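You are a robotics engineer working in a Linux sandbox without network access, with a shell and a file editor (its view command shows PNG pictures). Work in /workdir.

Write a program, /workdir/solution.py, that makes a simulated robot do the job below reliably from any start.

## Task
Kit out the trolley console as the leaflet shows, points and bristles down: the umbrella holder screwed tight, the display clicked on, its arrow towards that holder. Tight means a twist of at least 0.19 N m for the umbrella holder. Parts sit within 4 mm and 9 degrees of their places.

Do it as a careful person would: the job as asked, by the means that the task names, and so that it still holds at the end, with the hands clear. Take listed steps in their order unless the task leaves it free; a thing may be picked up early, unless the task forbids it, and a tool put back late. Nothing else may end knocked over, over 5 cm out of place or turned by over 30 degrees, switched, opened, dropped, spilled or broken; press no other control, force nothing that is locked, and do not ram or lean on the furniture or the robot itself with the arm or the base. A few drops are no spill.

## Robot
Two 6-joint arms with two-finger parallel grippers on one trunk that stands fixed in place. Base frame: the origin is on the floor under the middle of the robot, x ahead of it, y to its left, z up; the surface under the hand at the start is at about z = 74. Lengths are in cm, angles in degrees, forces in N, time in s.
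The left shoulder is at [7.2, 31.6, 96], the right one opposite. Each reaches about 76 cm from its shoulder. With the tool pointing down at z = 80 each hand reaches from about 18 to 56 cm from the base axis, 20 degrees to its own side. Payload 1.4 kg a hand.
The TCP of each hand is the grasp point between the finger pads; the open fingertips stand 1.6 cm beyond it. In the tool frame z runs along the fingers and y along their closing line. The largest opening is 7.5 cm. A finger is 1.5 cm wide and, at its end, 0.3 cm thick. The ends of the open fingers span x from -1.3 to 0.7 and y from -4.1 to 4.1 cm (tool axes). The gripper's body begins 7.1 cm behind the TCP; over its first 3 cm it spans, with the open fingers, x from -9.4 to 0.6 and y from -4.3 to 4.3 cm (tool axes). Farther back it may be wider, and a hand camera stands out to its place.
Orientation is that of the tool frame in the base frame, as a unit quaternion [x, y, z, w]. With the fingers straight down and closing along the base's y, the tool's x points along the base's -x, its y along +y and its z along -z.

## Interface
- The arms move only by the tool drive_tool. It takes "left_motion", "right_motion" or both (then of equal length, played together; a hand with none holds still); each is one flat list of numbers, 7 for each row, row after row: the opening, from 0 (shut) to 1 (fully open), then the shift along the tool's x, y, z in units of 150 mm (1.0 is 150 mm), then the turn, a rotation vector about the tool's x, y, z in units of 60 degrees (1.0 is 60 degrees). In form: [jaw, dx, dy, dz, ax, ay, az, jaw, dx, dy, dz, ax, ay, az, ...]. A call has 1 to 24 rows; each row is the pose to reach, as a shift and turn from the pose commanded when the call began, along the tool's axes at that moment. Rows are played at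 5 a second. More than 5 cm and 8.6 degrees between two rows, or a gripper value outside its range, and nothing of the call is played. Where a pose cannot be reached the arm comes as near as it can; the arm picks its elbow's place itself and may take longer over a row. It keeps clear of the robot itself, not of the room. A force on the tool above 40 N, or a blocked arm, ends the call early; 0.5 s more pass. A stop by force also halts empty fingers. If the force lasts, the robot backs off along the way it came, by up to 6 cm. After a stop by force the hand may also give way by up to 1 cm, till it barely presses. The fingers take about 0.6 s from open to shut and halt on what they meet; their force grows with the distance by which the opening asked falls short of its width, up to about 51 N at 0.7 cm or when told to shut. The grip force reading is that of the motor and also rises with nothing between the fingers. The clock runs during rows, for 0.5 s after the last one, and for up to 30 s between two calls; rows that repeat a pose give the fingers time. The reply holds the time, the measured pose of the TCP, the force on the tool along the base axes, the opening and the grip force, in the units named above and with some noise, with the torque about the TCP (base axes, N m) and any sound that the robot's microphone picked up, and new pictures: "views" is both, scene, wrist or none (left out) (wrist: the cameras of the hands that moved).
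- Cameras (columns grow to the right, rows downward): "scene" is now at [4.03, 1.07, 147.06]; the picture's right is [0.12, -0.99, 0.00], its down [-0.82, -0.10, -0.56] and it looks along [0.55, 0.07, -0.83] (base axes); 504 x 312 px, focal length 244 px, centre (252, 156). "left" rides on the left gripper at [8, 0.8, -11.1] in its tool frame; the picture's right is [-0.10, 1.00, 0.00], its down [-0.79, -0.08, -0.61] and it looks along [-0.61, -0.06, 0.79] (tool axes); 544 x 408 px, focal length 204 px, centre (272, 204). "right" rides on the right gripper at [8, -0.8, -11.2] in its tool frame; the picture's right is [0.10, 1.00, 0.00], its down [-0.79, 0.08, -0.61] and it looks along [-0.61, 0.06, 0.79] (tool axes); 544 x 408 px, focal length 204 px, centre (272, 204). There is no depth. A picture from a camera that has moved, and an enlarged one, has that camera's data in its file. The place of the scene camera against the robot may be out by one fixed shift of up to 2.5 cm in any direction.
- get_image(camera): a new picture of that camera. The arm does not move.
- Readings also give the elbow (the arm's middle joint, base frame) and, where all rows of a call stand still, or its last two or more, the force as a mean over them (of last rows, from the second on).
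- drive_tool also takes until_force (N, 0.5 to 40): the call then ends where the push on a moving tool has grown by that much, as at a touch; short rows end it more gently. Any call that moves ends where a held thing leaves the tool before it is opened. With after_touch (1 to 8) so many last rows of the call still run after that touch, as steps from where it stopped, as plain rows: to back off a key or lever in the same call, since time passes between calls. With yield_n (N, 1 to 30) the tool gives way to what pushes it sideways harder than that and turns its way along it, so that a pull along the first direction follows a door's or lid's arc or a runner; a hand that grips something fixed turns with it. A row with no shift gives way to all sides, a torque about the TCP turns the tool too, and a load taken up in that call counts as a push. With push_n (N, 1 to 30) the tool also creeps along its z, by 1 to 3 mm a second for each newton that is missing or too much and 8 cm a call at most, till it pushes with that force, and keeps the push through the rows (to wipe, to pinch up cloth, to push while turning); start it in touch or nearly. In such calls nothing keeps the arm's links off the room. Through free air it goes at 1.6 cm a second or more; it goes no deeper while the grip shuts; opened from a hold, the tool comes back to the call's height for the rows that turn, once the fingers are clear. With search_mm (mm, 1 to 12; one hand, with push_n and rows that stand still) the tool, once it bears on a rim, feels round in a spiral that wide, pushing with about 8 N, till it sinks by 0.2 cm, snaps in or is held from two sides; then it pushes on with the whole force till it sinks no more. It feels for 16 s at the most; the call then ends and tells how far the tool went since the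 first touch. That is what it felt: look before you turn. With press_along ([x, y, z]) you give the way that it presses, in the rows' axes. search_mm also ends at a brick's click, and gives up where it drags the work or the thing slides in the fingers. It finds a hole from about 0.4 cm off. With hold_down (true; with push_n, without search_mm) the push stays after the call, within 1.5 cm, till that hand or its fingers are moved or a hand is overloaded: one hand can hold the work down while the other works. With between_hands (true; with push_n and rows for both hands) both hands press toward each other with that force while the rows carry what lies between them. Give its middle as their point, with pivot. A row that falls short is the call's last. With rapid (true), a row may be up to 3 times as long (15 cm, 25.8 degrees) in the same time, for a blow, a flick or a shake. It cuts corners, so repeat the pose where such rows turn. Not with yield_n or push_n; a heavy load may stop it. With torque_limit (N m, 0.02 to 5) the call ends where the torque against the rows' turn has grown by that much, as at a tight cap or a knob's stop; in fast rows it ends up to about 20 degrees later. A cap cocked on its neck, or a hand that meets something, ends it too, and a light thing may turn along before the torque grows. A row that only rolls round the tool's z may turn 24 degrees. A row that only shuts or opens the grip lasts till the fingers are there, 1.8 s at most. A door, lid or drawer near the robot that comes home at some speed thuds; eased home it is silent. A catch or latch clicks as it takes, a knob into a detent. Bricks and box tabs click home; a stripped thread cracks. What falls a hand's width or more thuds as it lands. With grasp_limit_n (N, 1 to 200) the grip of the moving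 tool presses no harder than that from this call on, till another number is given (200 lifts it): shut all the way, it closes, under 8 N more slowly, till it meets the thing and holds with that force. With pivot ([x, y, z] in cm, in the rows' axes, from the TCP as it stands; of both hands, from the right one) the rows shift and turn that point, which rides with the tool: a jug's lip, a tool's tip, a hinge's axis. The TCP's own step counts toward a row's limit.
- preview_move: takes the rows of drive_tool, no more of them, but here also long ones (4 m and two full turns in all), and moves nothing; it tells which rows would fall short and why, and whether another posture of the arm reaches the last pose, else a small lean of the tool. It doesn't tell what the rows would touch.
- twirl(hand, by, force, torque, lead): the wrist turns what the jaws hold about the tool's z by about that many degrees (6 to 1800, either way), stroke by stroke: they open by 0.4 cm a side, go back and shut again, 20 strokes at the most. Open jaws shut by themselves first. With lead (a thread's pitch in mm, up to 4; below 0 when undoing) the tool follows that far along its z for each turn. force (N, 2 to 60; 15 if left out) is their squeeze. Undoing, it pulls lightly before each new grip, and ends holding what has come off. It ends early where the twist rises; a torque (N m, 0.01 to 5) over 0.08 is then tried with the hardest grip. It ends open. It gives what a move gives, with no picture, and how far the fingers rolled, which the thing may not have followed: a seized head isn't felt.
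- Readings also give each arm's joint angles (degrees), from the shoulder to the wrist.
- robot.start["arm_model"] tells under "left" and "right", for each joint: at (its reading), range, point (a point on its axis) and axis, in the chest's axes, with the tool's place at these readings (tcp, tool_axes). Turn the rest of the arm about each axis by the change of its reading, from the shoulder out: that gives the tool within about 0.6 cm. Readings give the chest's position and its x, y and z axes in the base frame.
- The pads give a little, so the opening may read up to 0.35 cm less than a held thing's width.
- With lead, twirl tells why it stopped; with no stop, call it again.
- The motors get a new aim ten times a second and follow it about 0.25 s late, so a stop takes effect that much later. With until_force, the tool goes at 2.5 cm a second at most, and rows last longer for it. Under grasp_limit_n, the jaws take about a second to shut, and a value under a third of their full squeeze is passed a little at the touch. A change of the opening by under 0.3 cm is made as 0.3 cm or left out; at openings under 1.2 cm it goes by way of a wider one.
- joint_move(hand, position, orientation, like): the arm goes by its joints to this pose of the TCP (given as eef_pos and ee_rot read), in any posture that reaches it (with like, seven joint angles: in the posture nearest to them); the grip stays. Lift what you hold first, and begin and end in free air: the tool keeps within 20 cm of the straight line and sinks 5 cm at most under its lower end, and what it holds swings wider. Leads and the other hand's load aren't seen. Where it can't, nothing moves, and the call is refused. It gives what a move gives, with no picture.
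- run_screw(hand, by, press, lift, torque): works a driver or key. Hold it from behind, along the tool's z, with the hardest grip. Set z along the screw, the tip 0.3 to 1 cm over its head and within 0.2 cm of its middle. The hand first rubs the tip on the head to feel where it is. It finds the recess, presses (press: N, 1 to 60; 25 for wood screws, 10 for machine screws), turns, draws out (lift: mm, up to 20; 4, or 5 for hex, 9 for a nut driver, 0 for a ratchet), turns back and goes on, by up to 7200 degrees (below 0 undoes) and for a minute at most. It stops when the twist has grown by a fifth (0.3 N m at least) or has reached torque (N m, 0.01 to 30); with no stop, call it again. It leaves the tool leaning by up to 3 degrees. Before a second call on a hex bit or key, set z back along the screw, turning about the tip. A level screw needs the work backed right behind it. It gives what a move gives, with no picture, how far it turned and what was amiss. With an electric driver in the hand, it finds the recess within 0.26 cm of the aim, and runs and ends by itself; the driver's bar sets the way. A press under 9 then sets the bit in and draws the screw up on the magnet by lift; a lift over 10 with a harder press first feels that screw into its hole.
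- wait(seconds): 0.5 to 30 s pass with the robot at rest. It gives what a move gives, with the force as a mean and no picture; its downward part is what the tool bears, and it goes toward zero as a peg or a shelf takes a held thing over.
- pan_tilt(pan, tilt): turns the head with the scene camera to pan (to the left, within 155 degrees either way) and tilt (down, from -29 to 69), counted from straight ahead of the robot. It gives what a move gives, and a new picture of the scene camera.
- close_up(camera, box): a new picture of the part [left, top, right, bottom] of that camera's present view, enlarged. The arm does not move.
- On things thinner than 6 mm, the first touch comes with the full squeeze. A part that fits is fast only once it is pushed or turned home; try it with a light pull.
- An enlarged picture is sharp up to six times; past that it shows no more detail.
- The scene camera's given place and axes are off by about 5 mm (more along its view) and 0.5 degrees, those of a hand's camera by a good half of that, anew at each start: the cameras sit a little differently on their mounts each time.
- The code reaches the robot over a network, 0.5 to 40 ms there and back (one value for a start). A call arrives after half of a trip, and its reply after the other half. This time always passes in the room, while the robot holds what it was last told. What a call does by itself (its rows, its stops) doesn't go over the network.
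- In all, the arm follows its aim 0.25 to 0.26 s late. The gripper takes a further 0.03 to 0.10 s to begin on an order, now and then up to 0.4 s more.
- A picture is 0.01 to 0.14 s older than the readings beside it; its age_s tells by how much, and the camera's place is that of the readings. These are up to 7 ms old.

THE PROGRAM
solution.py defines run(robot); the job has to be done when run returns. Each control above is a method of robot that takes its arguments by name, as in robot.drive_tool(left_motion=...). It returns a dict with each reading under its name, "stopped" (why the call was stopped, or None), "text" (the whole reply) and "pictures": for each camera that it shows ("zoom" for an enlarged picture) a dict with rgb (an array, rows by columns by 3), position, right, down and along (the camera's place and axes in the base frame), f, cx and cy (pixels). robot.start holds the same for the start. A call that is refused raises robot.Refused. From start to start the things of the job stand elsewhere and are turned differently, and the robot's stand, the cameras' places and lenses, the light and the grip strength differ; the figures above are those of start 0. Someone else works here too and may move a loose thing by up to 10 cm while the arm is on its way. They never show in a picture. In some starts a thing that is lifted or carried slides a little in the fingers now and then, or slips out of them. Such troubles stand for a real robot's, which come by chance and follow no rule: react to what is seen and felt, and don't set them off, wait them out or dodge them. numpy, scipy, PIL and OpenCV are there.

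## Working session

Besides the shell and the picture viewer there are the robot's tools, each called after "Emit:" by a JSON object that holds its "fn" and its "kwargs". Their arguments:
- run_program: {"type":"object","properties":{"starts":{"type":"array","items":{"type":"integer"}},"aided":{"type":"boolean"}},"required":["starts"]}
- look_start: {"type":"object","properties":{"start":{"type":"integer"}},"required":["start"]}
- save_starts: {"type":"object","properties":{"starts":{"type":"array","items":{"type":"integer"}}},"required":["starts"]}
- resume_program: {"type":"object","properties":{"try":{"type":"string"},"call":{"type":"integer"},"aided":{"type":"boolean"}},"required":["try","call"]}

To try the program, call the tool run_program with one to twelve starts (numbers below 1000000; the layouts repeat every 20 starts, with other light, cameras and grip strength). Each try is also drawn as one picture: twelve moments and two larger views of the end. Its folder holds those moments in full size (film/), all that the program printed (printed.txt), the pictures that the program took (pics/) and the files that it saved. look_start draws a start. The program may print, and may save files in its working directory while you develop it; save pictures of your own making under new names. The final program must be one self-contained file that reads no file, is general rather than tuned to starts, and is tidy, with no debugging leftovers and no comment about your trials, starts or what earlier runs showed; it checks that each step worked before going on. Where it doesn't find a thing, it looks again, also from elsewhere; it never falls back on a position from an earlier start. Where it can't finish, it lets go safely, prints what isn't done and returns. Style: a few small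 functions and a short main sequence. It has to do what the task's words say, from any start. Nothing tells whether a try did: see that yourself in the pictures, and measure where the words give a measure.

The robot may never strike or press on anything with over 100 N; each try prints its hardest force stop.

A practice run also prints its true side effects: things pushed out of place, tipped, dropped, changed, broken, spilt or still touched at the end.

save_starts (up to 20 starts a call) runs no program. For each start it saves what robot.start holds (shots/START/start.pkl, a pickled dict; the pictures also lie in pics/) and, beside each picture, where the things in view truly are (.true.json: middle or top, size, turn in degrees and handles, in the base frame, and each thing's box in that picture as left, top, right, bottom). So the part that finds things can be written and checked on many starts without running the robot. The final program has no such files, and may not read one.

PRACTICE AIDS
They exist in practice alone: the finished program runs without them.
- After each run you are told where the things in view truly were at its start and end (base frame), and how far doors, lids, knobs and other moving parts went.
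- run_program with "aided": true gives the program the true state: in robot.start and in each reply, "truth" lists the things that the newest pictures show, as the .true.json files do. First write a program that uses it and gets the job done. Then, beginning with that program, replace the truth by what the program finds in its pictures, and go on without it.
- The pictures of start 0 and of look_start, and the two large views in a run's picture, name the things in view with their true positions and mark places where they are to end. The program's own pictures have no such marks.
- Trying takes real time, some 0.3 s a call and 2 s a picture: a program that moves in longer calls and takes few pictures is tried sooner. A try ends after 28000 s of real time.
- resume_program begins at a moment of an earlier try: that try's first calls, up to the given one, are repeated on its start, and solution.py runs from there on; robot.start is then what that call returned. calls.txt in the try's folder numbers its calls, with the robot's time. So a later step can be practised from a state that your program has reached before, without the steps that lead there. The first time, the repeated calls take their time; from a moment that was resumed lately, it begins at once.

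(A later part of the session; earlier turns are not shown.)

View /workdir/pics/b.png

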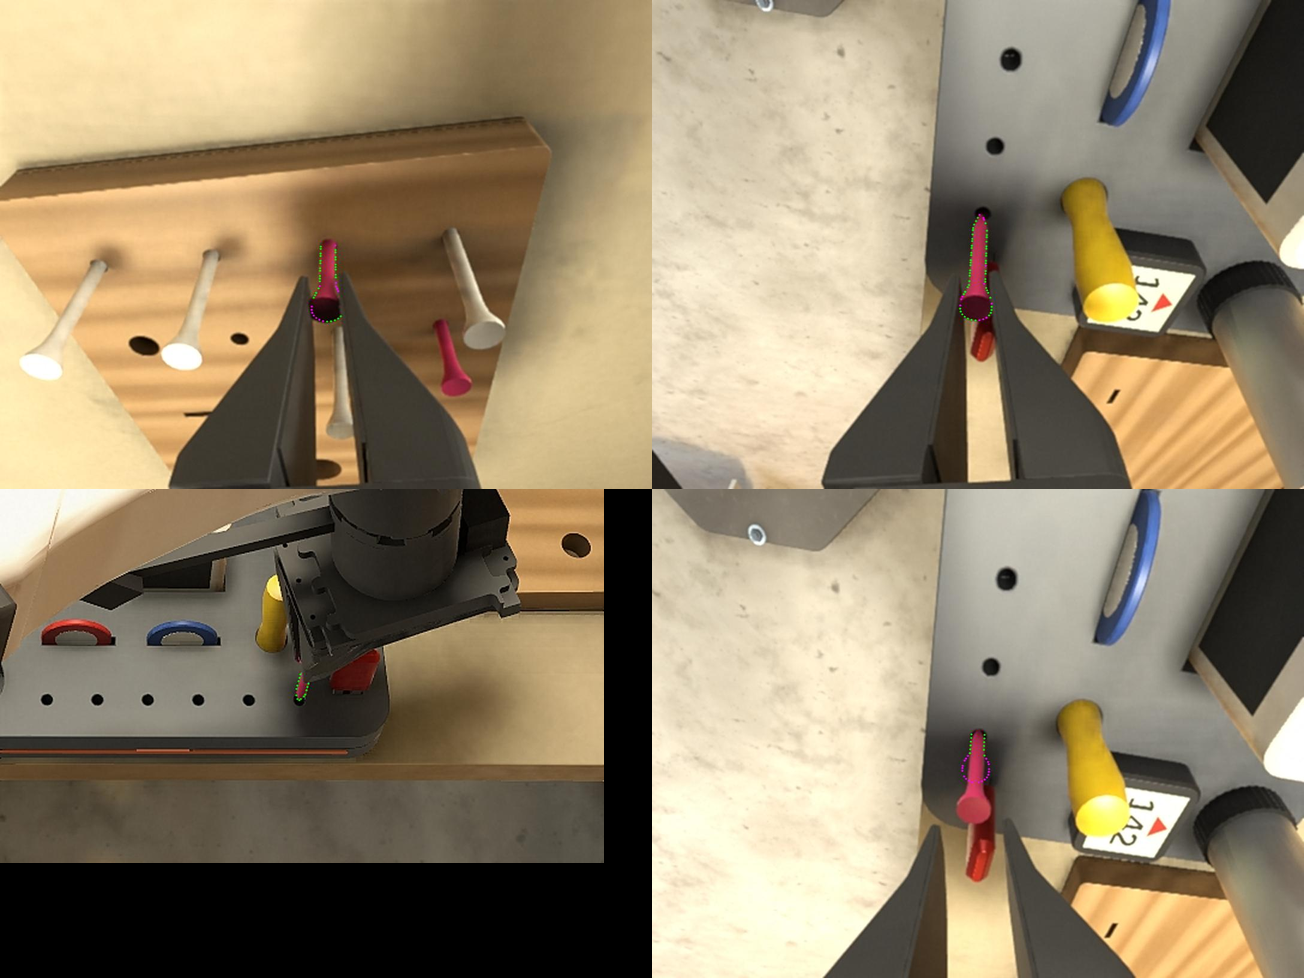

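```bash
cd /workdir && wc -l src/*.py && cat src/a_geometry.py src/b_shapes.py src/c_kit.py
```

```text
  121 src/a_geometry.py
  111 src/b_shapes.py
  136 src/c_kit.py
  177 src/d_vision.py
   65 src/debug.py
  134 src/e_arm.py
   28 src/exp0.py
   17 src/exp1.py
    7 src/exp2.py
   22 src/exp3.py
   23 src/exp4.py
  137 src/f_bench.py
  214 src/g_plan.py
  243 src/h_steps.py
   35 src/i_main.py
 1470 total
from functools import lru_cache

import cv2
import numpy as np
from scipy.sparse import csr_matrix
from scipy.sparse.csgraph import dijkstra
from scipy.spatial import ConvexHull
from scipy.spatial.transform import Rotation

TABLE = 74.0
UP = np.array([0.0, 0.0, 1.0])


# ---------------------------------------------------------------- poses (4 x 4, cm and degrees)

def pose(at=(0, 0, 0), yaw=0.0, pitch=0.0, roll=0.0):
    """The pose turned about z, then y, then x; any of the arguments may be an array."""
    angles = np.stack(np.broadcast_arrays(yaw, pitch, roll, np.asarray(at)[..., 0])[:3], -1)
    T = np.zeros(angles.shape[:-1] + (4, 4))
    T[..., :3, :3] = Rotation.from_euler("ZYX", angles.reshape(-1, 3), True).as_matrix().reshape(T.shape[:-2] + (3, 3))
    T[..., :3, 3] = at
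    T[..., 3, 3] = 1
    return T


inv = np.linalg.inv


def norm(v):
    return np.linalg.norm(v, axis=-1)


def unit(v):
    return v / (norm(v)[..., None] + 1e-12)


def wrap(angle):
    return (angle + 180) % 360 - 180


def carry(T, points):
    """The points (n x 3) in the frame in which T is given."""
    return np.asarray(points) @ np.swapaxes(T[..., :3, :3], -1, -2) + T[..., None, :3, 3]


def shifted(T, by):
    return pose(by) @ T


def yaw_of(T):
    return np.degrees(np.arctan2(T[..., 1, 0], T[..., 0, 0]))


def upright(T, height):
    return pose([T[0, 3], T[1, 3], height], yaw_of(T))


def step(x):
    """The pose for six numbers: a shift and a rotation vector in radians."""
    T = np.eye(4)
    T[:3, :3], T[:3, 3] = Rotation.from_rotvec(x[3:]).as_matrix(), x[:3]
    return T


def step_between(A, B):
    D = inv(A) @ B
    return np.r_[D[:3, 3], Rotation.from_matrix(D[:3, :3]).as_rotvec()]


def gap_between(A, B):
    """How far two poses lie apart, in cm and in degrees."""
    x = step_between(A, B)
    return norm(x[:3]), np.degrees(norm(x[3:]))


# ---------------------------------------------------------------- the arms' links

SHOULDER = {"left": np.array([6.0, 30.0, 96.0]), "right": np.array([6.0, -30.0, 96.0])}
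SHOULDER_OUT, UPPER_ARM, FOREARM, FOREARM_RISE, WRIST, PALM, PALM_OUT = 2.0, 26.4, 25.22, 13.76, 7.4, 16.65, 4.4
JOINT_RANGE = np.array([[-140, 140], [-40, 118], [24, 175], [-88, 88], [-80, 80], [-118, 118]], float)


def links(side, q):
    """The frames of shoulder, elbow, wrist, palm and tool for six joint angles."""
    q = np.moveaxis(np.asarray(q, float), -1, 0)
    shoulder = pose(SHOULDER[side], q[0]) @ pose([SHOULDER_OUT, 0, 0], pitch=q[1])
    elbow = shoulder @ pose([0, 0, UPPER_ARM], pitch=q[2] - FOREARM_RISE)
    wrist = elbow @ pose([0, 0, FOREARM], pitch=q[3] + FOREARM_RISE)
    palm = wrist @ pose([0, 0, WRIST], roll=q[4])
    return shoulder, elbow, wrist, palm, palm @ pose(yaw=q[5]) @ pose([PALM_OUT, 0, PALM])


def joints(side, T):
    """The joint angles for tool poses, and how far each pose lies beyond the stretched arm."""
    x, z = T[..., :3, 0], T[..., :3, 2]
    palm = T[..., :3, 3] - PALM * z - PALM_OUT * x - SHOULDER[side]
    out = unit(palm * [1, 1, 0])
    across = np.cross(UP, out)
    dip = np.arctan2((z * out).sum(-1), z[..., 2])
    far = norm(palm[..., :2]) - WRIST * np.sin(dip) - SHOULDER_OUT
    high = palm[..., 2] - WRIST * np.cos(dip)
    stretch = (far ** 2 + high ** 2 - UPPER_ARM ** 2 - FOREARM ** 2) / (2 * UPPER_ARM * FOREARM)
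    bend = np.arccos(np.clip(stretch, -1, 1))
    lean = np.arctan2(far, high) - np.arctan2(FOREARM * np.sin(bend), UPPER_ARM + FOREARM * np.cos(bend))
    unrolled = np.cos(dip)[..., None] * out - np.sin(dip)[..., None] * UP
    roll = np.arctan2((np.cross(unrolled, x) * z).sum(-1), (unrolled * x).sum(-1))
    swing = -np.arcsin(np.clip((z * across).sum(-1), -1, 1))
    q = np.stack([np.arctan2(out[..., 1], out[..., 0]), lean, bend, dip - lean - bend, swing, roll], -1)
    return wrap(np.degrees(q) + [0, 0, FOREARM_RISE, -FOREARM_RISE, 0, 0]), np.maximum(stretch - 1, 0)


def off_trunk(side, T):
    """How far the hand's corners keep from the plate that bears the arms, and from the shoulder."""
    corners = carry(T, [(9.5, 0, -11.5), (-4.4, 0, -20)] + [(x, y, -6.3) for x in (-9.4, 0.6) for y in (-5, 5)])
    off_plate = np.maximum(corners[..., 0] - 17, corners[..., 2] - 91.5)
    return np.minimum(off_plate, norm((corners - SHOULDER[side])[..., :2]) - 9).min(-1)


def tool_pose(at, heading, lean=0.0):
    """Fingers down, the camera on the side opposite to the heading, the tips leaning out along it."""
    return pose(at, heading, 180 - np.asarray(lean))


# ---------------------------------------------------------------- shapes, built from convex solids

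def tints(rgb):
    """Brightness and two measures of colour that shading leaves alone."""
    r, g, b = np.moveaxis(np.asarray(rgb, np.float32), -1, 0)
    total = r + g + b + 60
    return np.stack([0.3 * r + 0.59 * g + 0.11 * b + 20, 4 * (r - g) / total, 4 * (g - b) / total], -1)


class Solid:
    """A convex piece in one colour; one without a colour only hides things or is in the way."""

    def __init__(self, points, colour=None):
        hull = ConvexHull(points)
        self.points = hull.points[hull.vertices]
        self.middle = (self.points.min(0) + self.points.max(0)) / 2
        self.radius = norm(self.points - self.middle).max()
        self.tint = np.full(3, np.nan) if colour is None else tints(colour)
        self.planes, plane_of = np.unique(hull.equations.round(5) + 0.0, axis=0, return_inverse=True)
        ends = np.stack([np.roll(hull.simplices, -1, 1), np.roll(hull.simplices, -2, 1)], -1).reshape(-1, 2)
        sides = np.stack([np.repeat(plane_of, 3), plane_of[hull.neighbors].ravel()], -1)
        ends, sides = hull.points[ends[sides[:, 0] < sides[:, 1]]], sides[sides[:, 0] < sides[:, 1]]
        cuts = np.ceil(norm(ends[:, 1] - ends[:, 0]) / 0.15).astype(int)
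        self.edge_sides = np.repeat(sides, cuts, 0)
        self.edge_runs = np.repeat((ends[:, 1] - ends[:, 0]) / cuts[:, None], cuts, 0)
        counts = np.arange(cuts.sum()) - np.repeat(np.cumsum(cuts) - cuts, cuts) + 0.5
        self.edge_points = np.repeat(ends[:, 0], cuts, 0) + counts[:, None] * self.edge_runs

    def outline(self, eye):
        """Points of the outline as seen from the eye, their edges, and the outward directions."""
        facing = self.planes @ np.r_[eye, 1] > 0
        on = facing[self.edge_sides[:, 0]] != facing[self.edge_sides[:, 1]]
        points, runs = self.edge_points[on], self.edge_runs[on]
        outward = np.cross(points - eye, runs)
        return points, runs, outward * np.sign(outward @ (eye - self.points.mean(0)))[:, None]

    def depth(self, eye, rays):
        """How far unit rays from the eye run before they meet the solid."""
        depth = np.full(len(rays), np.inf)
        near = norm(self.middle - eye) ** 2 - (rays @ (self.middle - eye)) ** 2 < self.radius ** 2
        if near.any():
            slope = rays[near] @ self.planes[:, :3].T + 1e-12
            cut = -(self.planes @ np.r_[eye, 1]) / slope
            enter, leave = np.where(slope < 0, cut, -np.inf).max(1), np.where(slope > 0, cut, np.inf).min(1)
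            depth[near] = np.where((enter < leave) & (enter > 0), enter, np.inf)
        return depth

    def distance(self, points, most):
        """Roughly how far points lie outside the solid, counted up to `most`."""
        distance = np.full(len(points), float(most))
        near = ((points > self.points.min(0) - most) & (points < self.points.max(0) + most)).all(1)
        distance[near] = (points[near] @ self.planes[:, :3].T + self.planes[:, 3]).max(1, initial=-np.inf)
        return np.minimum(distance, most)


def turned(profile, colour=None, at=(0, 0), sides=24):
    """A round solid from (radius, height) pairs."""
    a = np.linspace(0, 2 * np.pi, sides, endpoint=False)
    return Solid(np.vstack([np.c_[at[0] + r * np.cos(a), at[1] + r * np.sin(a), z + 0 * a] for r, z in profile]), colour)


def rod(width, low, high, colour=None, at=(0, 0), sides=24):
    return turned([(width / 2, low), (width / 2, high)], colour, at, sides)


def slab(long, wide, low, high, colour=None, at=(0, 0), corner=0.0, bevel=0.0):
    """A box with rounded upright edges and a bevelled top."""
    a = np.radians(np.concatenate([np.linspace(0.1, 89.9, 8) + 90 * k for k in range(4)]))
    way = np.c_[np.cos(a), np.sin(a)]
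    rim = at + corner * way + np.sign(way) * (np.array([long, wide]) / 2 - corner)
    levels = (rim, low), (rim, high - bevel), (rim - bevel * way, high)
    return Solid(np.vstack([np.c_[outline, z + 0 * a] for outline, z in levels]), colour)


def disc(width, thick, height, colour):
    """A disc that stands on its rim."""
    return Solid(carry(pose([0, 0, height], roll=90), rod(width, -thick / 2, thick / 2, sides=36).points), colour)


def surface(solids, spacing):
    """Points spread over the corners, edges and faces of solids."""
    points = [solid.points for solid in solids] + [solid.edge_points for solid in solids]
    for solid in solids:
        grid = np.mgrid[tuple(map(slice, solid.points.min(0), solid.points.max(0) + spacing, [spacing] * 3))].reshape(3, -1).T
        out = grid @ solid.planes[:, :3].T + solid.planes[:, 3]
        grid = (grid - out.max(1)[:, None] * solid.planes[out.argmax(1), :3])[abs(out.max(1)) < spacing]
        points.append(grid[solid.distance(grid, 1) < 0.01])
    points = np.vstack(points)
    return points[np.unique(np.round(points / spacing), axis=0, return_index=True)[1]]


class Thing:
    """Solids that move together; the pose is kept relative to what the thing stands on or is held by."""

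    def __init__(self, name, solids, local=None, parent=None):
        self.name, self.solids, self.local, self.parent = name, solids, local, parent

    @property
    def pose(self):
        return self.local if self.parent is None else self.parent.pose @ self.local

    @pose.setter
    def pose(self, T):
        self.local = T if self.parent is None else inv(self.parent.pose) @ T

    def attach(self, parent):
        T = self.pose
        self.parent = parent
        self.pose = T


# ---------------------------------------------------------------- the kit

GREY, DARK, BLACK, WHITE, STEEL = (100, 100, 106), (55, 54, 56), (22, 22, 24), (225, 220, 215), (150, 145, 145)
WOOD, WOOD_SIDE, BARE_WOOD, TABLE_TOP = (170, 120, 80), (105, 72, 42), (215, 175, 125), (175, 155, 118)
ORANGE, YELLOW, GOLD, RED = (245, 115, 50), (235, 210, 50), (215, 165, 35), (185, 35, 30)
PINK, GREEN, BLUE, SCREEN = (215, 50, 95), (35, 100, 55), (45, 80, 165), (200, 205, 160)
DECK, BLOCK_TOP = 3.6, 2.4
TEE_HOLES = [(-5.5 + 2.8 * k, -6.6) for k in range(6)]


def console_solids():
    flat = DECK, DECK + 0.004
    holes = [(1.26, (-5.5, 5.0)), (0.83, (-5.5, 1.2)), (1.67, (7.2, -2.8))] + [(0.6, at) for at in TEE_HOLES]
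    slots = [(10.18, 0.35, (1.4, 7.0)), (4.15, 0.5, (-3.8, -3.0)), (4.15, 0.5, (2.2, -3.0)), (1.62, 0.42, (11.2, -6.0)),
             (7.36, 3.95, (1.0, 2.2))]
    return ([slab(27, 17.55, 0.5, DECK - 0.01, DARK, corner=2.2), slab(27, 17.55, DECK - 0.01, DECK, GREY, corner=2.2),
             slab(1.78, 1.78, DECK, DECK + 0.55, ORANGE, (10.4, 0.4), 0.1), rod(0.72, DECK, 4.85, STEEL, (10.6, 5.8))]
            + [rod(4.43, *flat, BLACK, (-10.2, y), 48) for y in (-5.4, 0, 5.4)]
            + [rod(width, *flat, BLACK, at) for width, at in holes]
            + [slab(long, wide, *flat, BLACK, at) for long, wide, at in slots])


def block_solids():
    return [slab(19, 24, 0, BLOCK_TOP - 0.01, WOOD_SIDE), slab(19, 24, BLOCK_TOP - 0.01, BLOCK_TOP, WOOD)]


def ball(colour):
    return [turned([(2.135 * np.sin(a), 2.135 * (1 - np.cos(a))) for a in np.linspace(0, np.pi, 17)], colour, sides=32)]


def tee(long, colour):
    return [turned([(0.07, 0), (0.27, 0.85), (0.27, long - 1.1)], colour),
            turned([(0.27, long - 1.1), (0.5, long - 0.3), (0.5, long)], colour)]


def chip(colour):
    return [disc(3.98, 0.33, 2.0, colour), disc(2.43, 0.35, 2.0, WHITE)]


def holder():
    return [rod(3.8, 0, 1.6, BLACK, sides=36), turned([(1.7, 1.6), (1.7, 9.4), (1.6, 9.5)], STEEL, sides=36),
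            rod(3.0, 9.5, 9.505, BLACK, sides=36)]


def display():
    arrow = Solid([(x, y, z) for x, y in ((-0.45, 0.75), (0.45, 0.75), (0, 1.5)) for z in (1.7, 1.705)], RED)
    return [slab(4.4, 4.4, 0, 1.67, BLACK, corner=0.7, bevel=0.2), slab(3.4, 3.4, 1.67, 1.7, SCREEN), arrow]


def card():
    return [slab(10, 0.18, 0, 11, WHITE), slab(9.96, 0.02, 9.24, 10.93, GREEN, (0, -0.09))]


def finder():
    return ([slab(7.18, 3.77, 0, 9.66, WHITE, corner=0.7, bevel=0.22), slab(5.37, 0.1, 2.97, 7.72, BLACK, (0, -1.89))]
            + [rod(2.36, 9.66, 10.2, BLACK, (x, 0)) for x in (-1.57, 1.57)])


def pen():
    return [turned([(0.35, 0), (0.62, 0.3), (0.62, 6.28)], WHITE), turned([(0.66, 6.28), (0.66, 9.26), (0.58, 9.6)], BLUE)]


def pencil():
    return [turned([(0.06, 0), (0.39, 1.7)], BARE_WOOD), rod(0.78, 1.7, 8.9, GREEN)]


def cleaner():
    return [rod(1.58, 0, 1.35, WHITE), turned([(0.82, 1.35), (0.82, 3.13), (0.68, 4.82)], GOLD),
            turned([(0.68, 4.82), (0.9, 7.9), (0.76, 9.1)], GOLD)]


def fork():
    prongs = [slab(0.5, 0.26, 0, 3.3, STEEL, (x, 0)) for x in (-0.5, 0.5)]
    return [slab(2.2, 0.9, 3.3, 7.6, RED, corner=0.35, bevel=0.28), *prongs]


ANY_WAY, BY_FACES, BY_SIDES, ONE_WAY = range(0, 360, 15), (0, 180), (0, 90, 180, 270), (0,)


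class Part(Thing):
    """A part: where it waits on its block, where it goes on the console, and how wide and high it is gripped."""

    def __init__(self, name, solids, block, at, place, width, height, headings=ANY_WAY, spins=None):
        super().__init__(name, solids, pose(at), block)
        self.block, self.home, self.place = block, pose(at), pose(place)
        self.width, self.height, self.headings, self.spins = width, height, headings, np.array(spins or headings)
        self.round = headings is ANY_WAY
        self.play = spread(0.4 * FLAT, 3 * UP) if at[2] == BLOCK_TOP else spread(0.06 * FLAT, 1.5)
        self.points = surface(solids, 0.8)
        self.length = max(solid.points[:, 2].max() for solid in solids)

    @property
    def middle(self):
        return carry(self.pose, [self.length / 2 * UP])[0]


def make_parts(gear, tees):
    """The parts in the order of the leaflet."""
    return [
        Part("umbrella holder", holder(), gear, (5.4, -0.4, 2.4), (10.6, 5.8, DECK), 3.4, 8.0),
        Part("display", display(), gear, (5.5, -7.8, 2.4), (10.4, 0.4, DECK), 4.4, 1.4, BY_SIDES, ONE_WAY),
        Part("orange ball", ball(ORANGE), tees, (0, 7.8, 1.87), (-10.2, 5.4, 2.0), 4.27, 2.3),
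        Part("yellow ball", ball(YELLOW), tees, (-6.2, 7.8, 1.87), (-10.2, 0, 2.0), 4.27, 2.3),
        Part("white ball", ball(WHITE), tees, (6.2, 7.8, 1.87), (-10.2, -5.4, 2.0), 4.27, 2.3),
        Part("score card", card(), gear, (3.4, 10.0, 0.4), (1.4, 7.0, 0.8), 0.2, 7.0, BY_FACES, ONE_WAY),
        Part("laser finder", finder(), gear, (-4.3, 2.8, 2.4), (1.0, 2.2, 0.8), 3.8, 7.5, BY_FACES, ONE_WAY),
        Part("marker pen", pen(), tees, (6.6, -4.5, 0.4), (-5.5, 5.0, 0.8), 1.35, 8.0),
        Part("score pencil", pencil(), tees, (2.2, -4.5, 0.4), (-5.5, 1.2, 0.8), 0.7, 7.8),
        Part("blue chip", chip(BLUE), tees, (-4.5, 1.0, 0.4), (2.2, -3.0, 2.0), 0.33, 3.6, BY_FACES),
        Part("red chip", chip(RED), tees, (4.5, 1.0, 0.4), (-3.8, -3.0, 2.0), 0.33, 3.6, BY_FACES),
        Part("groove cleaner", cleaner(), gear, (-0.5, -8.8, 0.4), (7.2, -2.8, 0.8), 1.8, 8.0),
        Part("pitch fork", fork(), gear, (-5.5, -8.8, 0.4), (11.2, -6.0, 0.8), 0.9, 6.4, BY_FACES),
        Part("short tee 1", tee(5.4, PINK), tees, (-2.2, -9.0, 0.4), (*TEE_HOLES[5], 0.8), 1.1, 5.2),
        Part("short tee 2", tee(5.4, PINK), tees, (-6.6, -4.5, 0.4), (*TEE_HOLES[4], 0.8), 1.1, 5.2),
        Part("long tee 1", tee(7.0, WHITE), tees, (6.6, -9.0, 0.4), (*TEE_HOLES[3], 0.8), 1.1, 6.8),
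        Part("long tee 2", tee(7.0, WHITE), tees, (2.2, -9.0, 0.4), (*TEE_HOLES[2], 0.8), 1.1, 6.8),
        Part("long tee 3", tee(7.0, WHITE), tees, (-6.6, -9.0, 0.4), (*TEE_HOLES[1], 0.8), 1.1, 6.8),
        Part("long tee 4", tee(7.0, WHITE), tees, (-2.2, -4.5, 0.4), (*TEE_HOLES[0], 0.8), 1.1, 6.8)]


@lru_cache
def gripper_solids(opening):
    cuts = [(1.35, -0.6, 0.26), (-0.9, -2.7, 0.59), (-5.25, -6.15, 2.36), (-6.3, -9.4, 2.36)]
    fingers = [Solid([(x, s * (opening / 2 + y), z) for z, back, thick in cuts[k:k + 2]
                      for x in (back, 0.6) for y in (0.03 - 0.04 * z, thick)], DARK if k < 2 else None)
               for s in (-1, 1) for k in range(3)]
    return fingers + [slab(10, 8.6, -9, -6.3, at=(-4.4, 0)), rod(6.5, -20, -9, at=(-4.4, 0), sides=8),
                      slab(11, 3, -13.8, -11.2, at=(4.5, 0))]


@lru_cache
def gripper_points(opening, spacing):
    solids = gripper_solids(opening)
    return np.vstack([surface(solids[:6], spacing) + 0.2 * UP, surface(solids[6:], 2.5 * spacing)])
```

```bash
cd /workdir && cat src/d_vision.py src/e_arm.py
```

```text
# ---------------------------------------------------------------- fitting shapes to the edges in pictures

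def given_pose(picture):
    T = np.eye(4)
    axes = np.c_[picture["right"], picture["down"], picture["along"]]
    T[:3, :3], T[:3, 3] = Rotation.from_matrix(axes).as_matrix(), picture["position"]
    return T


class View:
    """A picture, with the pose that its camera is believed to have."""

    def __init__(self, picture, camera):
        self.rgb, self.camera, self.f = picture["rgb"], camera, picture["f"]
        self.centre = np.array([picture["cx"], picture["cy"]]) - 0.5
        self.size = np.array(self.rgb.shape[1::-1])
        self.tints, self.slope_maps = tints(self.rgb), {}

    def pixels(self, points):
        p = carry(inv(self.camera), points)
        return p[..., :2] / np.maximum(p[..., 2:], 1e-3) * self.f + self.centre

    def rays(self, pixels):
        return unit(np.c_[(pixels - self.centre) / self.f, np.ones(len(pixels))]) @ self.camera[:3, :3].T

    def shows(self, pixels, border=3):
        return ((pixels > border) & (pixels < self.size - 1 - border)).all(-1)

    def slopes(self, pixels, blur):
        """The change of the tints along the picture's columns and rows."""
        if blur not in self.slope_maps:
            soft = cv2.GaussianBlur(self.tints, (0, 0), blur)
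            scale = np.full_like(soft, 1.25 * np.hypot(blur, 1))
            scale[..., 0] /= cv2.GaussianBlur(soft[..., 0], (0, 0), 6 + 2 * blur)
            self.slope_maps[blur] = [cv2.Sobel(soft, -1, d, 1 - d, ksize=1) * scale for d in (1, 0)]
        pixels = np.clip(pixels, -9, 9999).astype(np.float32)
        return [cv2.remap(m, pixels, None, cv2.INTER_LINEAR) for m in self.slope_maps[blur]]

    def first_met(self, pixels, things):
        """The solid that each pixel shows, and its tint."""
        rays, nearest = self.rays(pixels), np.full(len(pixels), np.inf)
        met, tint = np.zeros(len(pixels), np.int64), np.tile(tints(TABLE_TOP), (len(pixels), 1))
        for thing in things:
            T = inv(thing.pose)
            eye, own_rays = (T @ self.camera)[:3, 3], rays @ T[:3, :3].T
            for solid in thing.solids:
                depth = solid.depth(eye, own_rays)
                nearer = depth < nearest
                nearest[nearer], met[nearer], tint[nearer] = depth[nearer], id(solid), solid.tint
        return met, tint


class Edges:
    """The points at which a view should show edges of some things, and what lies on both sides."""

    def __init__(self, view, things, others, spacing=4.0):
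        self.view = view
        found = []
        for number, thing in enumerate(things):
            T = thing.pose
            for solid in thing.solids:
                points, runs, outward = solid.outline((inv(T) @ view.camera)[:3, 3])
                pixels = view.pixels(carry(T, points))
                length = norm(view.pixels(carry(T, points + runs)) - pixels) * view.shows(pixels)
                keep = np.diff(np.floor(np.cumsum(length) / spacing + 0.5), prepend=0) > 0
                found.append((carry(T, points[keep]), outward[keep] @ T[:3, :3].T,
                              np.full(keep.sum(), id(solid)), np.full(keep.sum(), number)))
        points, outward, solid, owner = (np.concatenate(column) for column in zip(*found))
        normals, pixels, n = unit(outward @ view.camera[:3, :2]), view.pixels(points), len(points)
        met, tint = view.first_met(np.vstack([pixels - 0.8 * normals, pixels + 2 * normals]), [*things, *others])
        change = np.c_[np.log(tint[n:, 0] / tint[:n, 0]), tint[n:, 1:] - tint[:n, 1:]]
        keep = (met[:n] == solid) & (norm(change) > 0.1)
        self.points, self.normals, self.owner, self.solid = points[keep], normals[keep], owner[keep], solid[keep]
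        self.change = change[keep]

    def strength(self, pixels, blur):
        """How well the picture shows the expected edges at these pixels (any number of tries x edges)."""
        along_x, along_y = self.view.slopes(pixels, blur)
        normals, change = self.normals.astype(np.float32), self.change.astype(np.float32)
        slope = along_x * normals[:, :1] + along_y * normals[:, 1:]
        bright = slope[..., 0] * np.where(change[:, 0] < 0, -1, 1).astype(np.float32)
        bright = np.maximum(bright, -bright * np.clip(1.6 - 1.6 * abs(change[:, 0]), 0, 1))
        hue = change[:, 1:] / np.maximum(norm(change[:, 1:]), 0.4)[:, None]
        colour = slope[..., 1] * hue[:, 0] + slope[..., 2] * hue[:, 1]
        return np.maximum(np.hypot(bright, np.maximum(colour, 0)) + np.minimum(colour, 0), 0)

    def score(self, motions, blur):
        """The share of the edges that is seen, for each of many motions of the things."""
        strength = self.strength(self.view.pixels(carry(motions, self.points)), blur)
        return (strength ** 2 / (strength ** 2 + 0.2 ** 2)).sum(1) / max(len(self.points), 1)

    def offsets(self, motion, reach):
        """How many pixels outward the likeliest edge lies from each point, and how clear it is."""
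        steps = np.arange(-np.ceil(reach) - 1, np.ceil(reach) + 2)
        pixels = self.view.pixels(carry(motion, self.points)) + steps[:, None, None] * self.normals
        s = self.strength(pixels, 1.0 if reach < 12 else 2.0)
        peaks = np.where((s[1:-1] > s[:-2]) & (s[1:-1] >= s[2:]), s[1:-1], 0)
        clear = peaks ** 2 / (peaks ** 2 + 0.12 ** 2)
        best = (peaks / (peaks + 0.5) * np.exp(-(steps[1:-1, None] / reach) ** 2)).argmax(0)
        each = np.arange(len(best))
        before, at, after = s[best, each], s[best + 1, each], s[best + 2, each]
        between = np.clip((after - before) / np.maximum(2 * (2 * at - before - after), 1e-6), -0.5, 0.5)
        return steps[best + 1] + between, clear[best, each]

    def leverage(self, motion, frame):
        """By how many pixels each edge moves outward for a small step of the frame."""
        points = carry(motion, self.points)
        p = carry(inv(self.view.camera), points)
        way = np.c_[self.normals, -(self.normals * p[:, :2]).sum(1) / p[:, 2]] * (self.view.f / p[:, 2:])
        way = way @ self.view.camera[:3, :3].T @ frame[:3, :3]
        return np.c_[way, np.cross(carry(inv(frame), points), way)]


def spread(shift, turn):
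    """The covariance of a step, from deviations in cm and degrees."""
    return np.diag(np.r_[np.ones(3) * shift, np.radians(np.ones(3) * turn)] ** 2 + 1e-10)


class Fit:
    """The motion of some things, about a frame and within a spread, that lays their edges on the pictures' edges."""

    def __init__(self, views, things, others, frame, doubt):
        self.frame, self.trust = frame, inv(doubt)
        self.x, self.seen, self.count, self.doubt = np.zeros(6), 0.0, 0, doubt
        self.edges = self.edges_at(views, things, others, 6.0)
        if self.edges:
            reach = max(self.blur_of(e, doubt) for e in self.edges)
            results = [self.settle(x, min(2.5 * reach, 6 + reach / 2)) for x in self.guesses(doubt, reach)]
            self.x = max(results, key=lambda r: r[1] - 0.002 * r[0] @ self.trust @ r[0])[0]
            self.edges = self.edges_at(views, things, others, 3.0)
        if self.edges:
            self.x, self.seen, self.doubt = self.settle(self.x, 3)
            self.count = sum(len(e.points) for e in self.edges)

    @property
    def motion(self):
        return self.frame @ step(self.x) @ inv(self.frame)

    def edges_at(self, views, things, others, spacing):
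        moved = [Thing(t.name, t.solids, self.motion @ t.pose) for t in things]
        edges = [Edges(view, moved, others, spacing) for view in views]
        for e in edges:
            e.points = carry(inv(self.motion), e.points)
        return [e for e in edges if len(e.points) > 5]

    def blur_of(self, edges, doubt):
        J = edges.leverage(np.eye(4), self.frame)
        return np.sqrt(np.percentile((J @ doubt * J).sum(1), 75))

    def guesses(self, doubt, reach, tries=2500):
        """A few different steps from which to start."""
        if reach < 2.5:
            return [np.zeros(6)]
        xs = 1.2 * np.random.default_rng(0).standard_normal((tries, 6)) @ np.linalg.cholesky(doubt).T
        motions = np.tile(np.eye(4), (tries, 1, 1))
        motions[:, :3, :3], motions[:, :3, 3] = Rotation.from_rotvec(xs[:, 3:]).as_matrix(), xs[:, :3]
        motions = self.frame @ motions @ inv(self.frame)
        score = sum(e.score(motions, 2.0 if self.blur_of(e, doubt) < 12 else 4.0) * len(e.points) for e in self.edges)
        return [np.zeros(6), *xs[np.argsort(-score)[:5]]]

    def settle(self, x, reach):
        """Gauss-Newton steps with a shrinking search; gives the step, the share of edges seen and the covariance."""
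        for reach in [r for r in reach * 0.7 ** np.arange(12) if r > 2.5] + [2.5, 2, 2]:
            frame = self.frame @ step(x)
            motion = frame @ inv(self.frame)
            J = np.vstack([e.leverage(motion, frame) for e in self.edges])
            offset, clear = np.hstack([e.offsets(motion, reach) for e in self.edges])
            change = np.zeros(6)
            for width in (reach, reach / 2, reach / 3):
                weight = 0.5 * clear / (1 + ((offset - J @ change) / width) ** 2) ** 2 / width ** 2
                normal = J.T * weight @ J / 4 + self.trust
                change = np.linalg.solve(normal, J.T * weight @ offset / 4 - self.trust @ x)
            x = step_between(self.frame, frame @ step(change))
        self.agree = clear * np.exp(-((offset - J @ change) / 1.5) ** 2)
        return x, self.agree.mean(), inv(normal)


# ---------------------------------------------------------------- an arm that learns how its readings err

class Trouble(Exception):
    """A step did not work."""


class Arm:
    """Moves in true poses. Its errors are six joint offsets, a shift of the arm, and a rest that holds nearby."""

    NEARBY = spread(0.4, 0.7)

    def __init__(self, robot, side):
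        self.robot, self.side, self.jaw, self.held = robot, side, 7.5, None
        self.errors = np.zeros(15)
        self.doubt = np.diag(np.r_[0.6, 1.2, 3, 4.5, 1.8, 2.2, 0.7, 0.7, 0.6, np.zeros(6)] ** 2)
        self.doubt[9:, 9:] = self.NEARBY
        self.hand = Thing("hand", [])
        self.limbs = [Thing("limb", [rod(8, -3, long + 3, sides=8)]) for long in (UPPER_ARM, FOREARM, WRIST)]
        self.take(robot.start)
        self.command, self.seen_at = self.read, self.pose
        self.given_mount = self.mount = inv(self.read) @ given_pose(robot.start["pictures"][side])
        outward = 1 if side == "left" else -1
        self.rest_pose = tool_pose([22, 50 * outward, 100], 50 * outward, 15)

    def take(self, reply):
        self.reply = reply
        self.force, self.moment = (np.array(reply[f"{self.side}_{name}"]) for name in ("force", "moment"))
        self.opening = reply[self.side + "_gripper_width"]
        self.hand.solids = gripper_solids(round(self.opening, 1))
        self.read = pose(reply[self.side + "_eef_pos"])
        self.read[:3, :3] = Rotation.from_quat(reply[self.side + "_ee_rot"]).as_matrix()
        self.refresh()

    def refresh(self):
        for thing, T in zip([*self.limbs, self.hand], self.frames(joints(self.side, self.read)[0])):
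            thing.pose = T

    @property
    def pose(self):
        return self.hand.pose

    @property
    def aim(self):
        return self.frames(joints(self.side, self.command)[0])[-1]

    def shift(self, errors):
        middle = np.array([0, 20, 85, 75, 0, 0])
        tools = links(self.side, [middle, middle + errors[:6]])[-1]
        return errors[6:9] + tools[0, :3, 3] - tools[1, :3, 3]

    def frames(self, q, errors=None):
        """The true frames of shoulder, elbow, wrist and tool at these readings of the joints."""
        errors = self.errors if errors is None else errors
        shoulder, elbow, wrist, _, tool = shifted(np.array(links(self.side, q + errors[:6])), self.shift(errors))
        return shoulder, elbow, wrist, tool @ step(errors[9:])

    def angles(self, T):
        """The joint readings for true tool poses, and by how many degrees they keep off their ends."""
        true, beyond = joints(self.side, shifted(T @ inv(step(self.errors[9:])), -self.shift(self.errors)))
        q = true - self.errors[:6]
        slack = np.minimum(q - JOINT_RANGE[:, 0], JOINT_RANGE[:, 1] - q).min(-1) - 100 * beyond
        return q, np.minimum(slack, 3 * off_trunk(self.side, T))

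    def see(self, picture):
        """A view from a picture of the hand's camera, which also tells the latest readings."""
        self.read = given_pose(picture) @ inv(self.given_mount)
        self.refresh()
        return View(picture, self.pose @ self.mount)

    def expect(self):
        """The covariance of the true tool pose here, and how that pose changes with the errors."""
        far, turn = gap_between(self.seen_at, self.pose)
        kept = np.r_[np.ones(9), np.full(6, np.exp(-far / 15 - turn / 60))]
        self.errors, self.doubt = self.errors * kept, self.doubt * np.outer(kept, kept)
        self.doubt[9:, 9:] += self.NEARBY * (1.2 - kept[-1] ** 2)
        self.refresh()
        self.seen_at, q = self.pose, joints(self.side, self.read)[0]
        change = np.array([step_between(self.pose, self.frames(q, self.errors + e / 1e3)[-1]) * 1e3 for e in np.eye(15)]).T
        return change @ self.doubt @ change.T, change

    def learn(self, fit, doubt, change):
        """A Kalman update from a fit of standing things: they seem to have moved against the tool's error."""
        gain = self.doubt @ change.T @ inv(doubt)
        true = inv(fit.motion) @ self.pose
        self.doubt = self.doubt - gain @ (doubt - fit.doubt) @ gain.T
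        for _ in range(3):
            self.errors = self.errors + gain @ step_between(self.pose, true)
            self.refresh()

    def drive(self, poses, **how):
        """Play true tool poses as rows; tells why they were stopped, if they were."""
        commands = links(self.side, self.angles(np.array(poses))[0])[-1]
        for first in range(0, len(commands), 24):
            chunk = commands[first:first + 24]
            steps = np.array([step_between(self.command, T) for T in chunk])
            rows = np.c_[np.full(len(chunk), self.jaw / 7.5), steps[:, :3] / 15, np.degrees(steps[:, 3:]) / 60]
            self.take(self.robot.drive_tool(**{self.side + "_motion": rows.round(5).ravel().tolist()}, **how))
            self.stopped = self.reply["stopped"] or ("out of reach" in self.reply["text"] and "out of reach")
            self.command = self.read if self.stopped else chunk[-1]
            if self.stopped:
                break
        return self.stopped

    def sweep(self, way):
        """Follow a finely spaced way of joint readings through free air, gently at both ends."""
        tools = self.frames(way)[-1]
        pace = np.max([np.array(gap_between(A, B)) / [5, 8] for A, B in zip(tools[::10], tools[1::10])])
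        self.drive(tools[np.linspace(0, len(tools) - 1, int(1.15 * pace * len(tools)) + 4).round().astype(int)[1:]])
        if gap_between(self.command, self.read)[0] > 0.8:
            say("resync", gap_between(self.command, self.read))  #D
            self.command = self.read
        if self.stopped:
            raise Trouble("the arm was stopped on its way")

    def move(self, goal, speed=8.0, rest=0, **how):
        """A straight move at so many cm a second."""
        return self.drive(line(self.aim, goal, speed / 5) + [goal] * rest, **how)

    def nudge(self, goal, **how):
        """A move that also makes up for how far the tool now stands off its aim."""
        return self.move(goal @ inv(self.pose) @ self.aim, **how)

    def open(self, width, **how):
        self.jaw = float(np.clip(width, 0, 7.5))
        self.drive([self.aim] * 3, **how)


def line(start, goal, spacing):
    """Poses on the straight way from one pose to another."""
    far, turn = gap_between(start, goal)
    count = int(max(far / spacing, turn / min(7, 4 * spacing))) + 1
    return [start @ step(step_between(start, goal) * k / count) for k in range(1, count + 1)]
```

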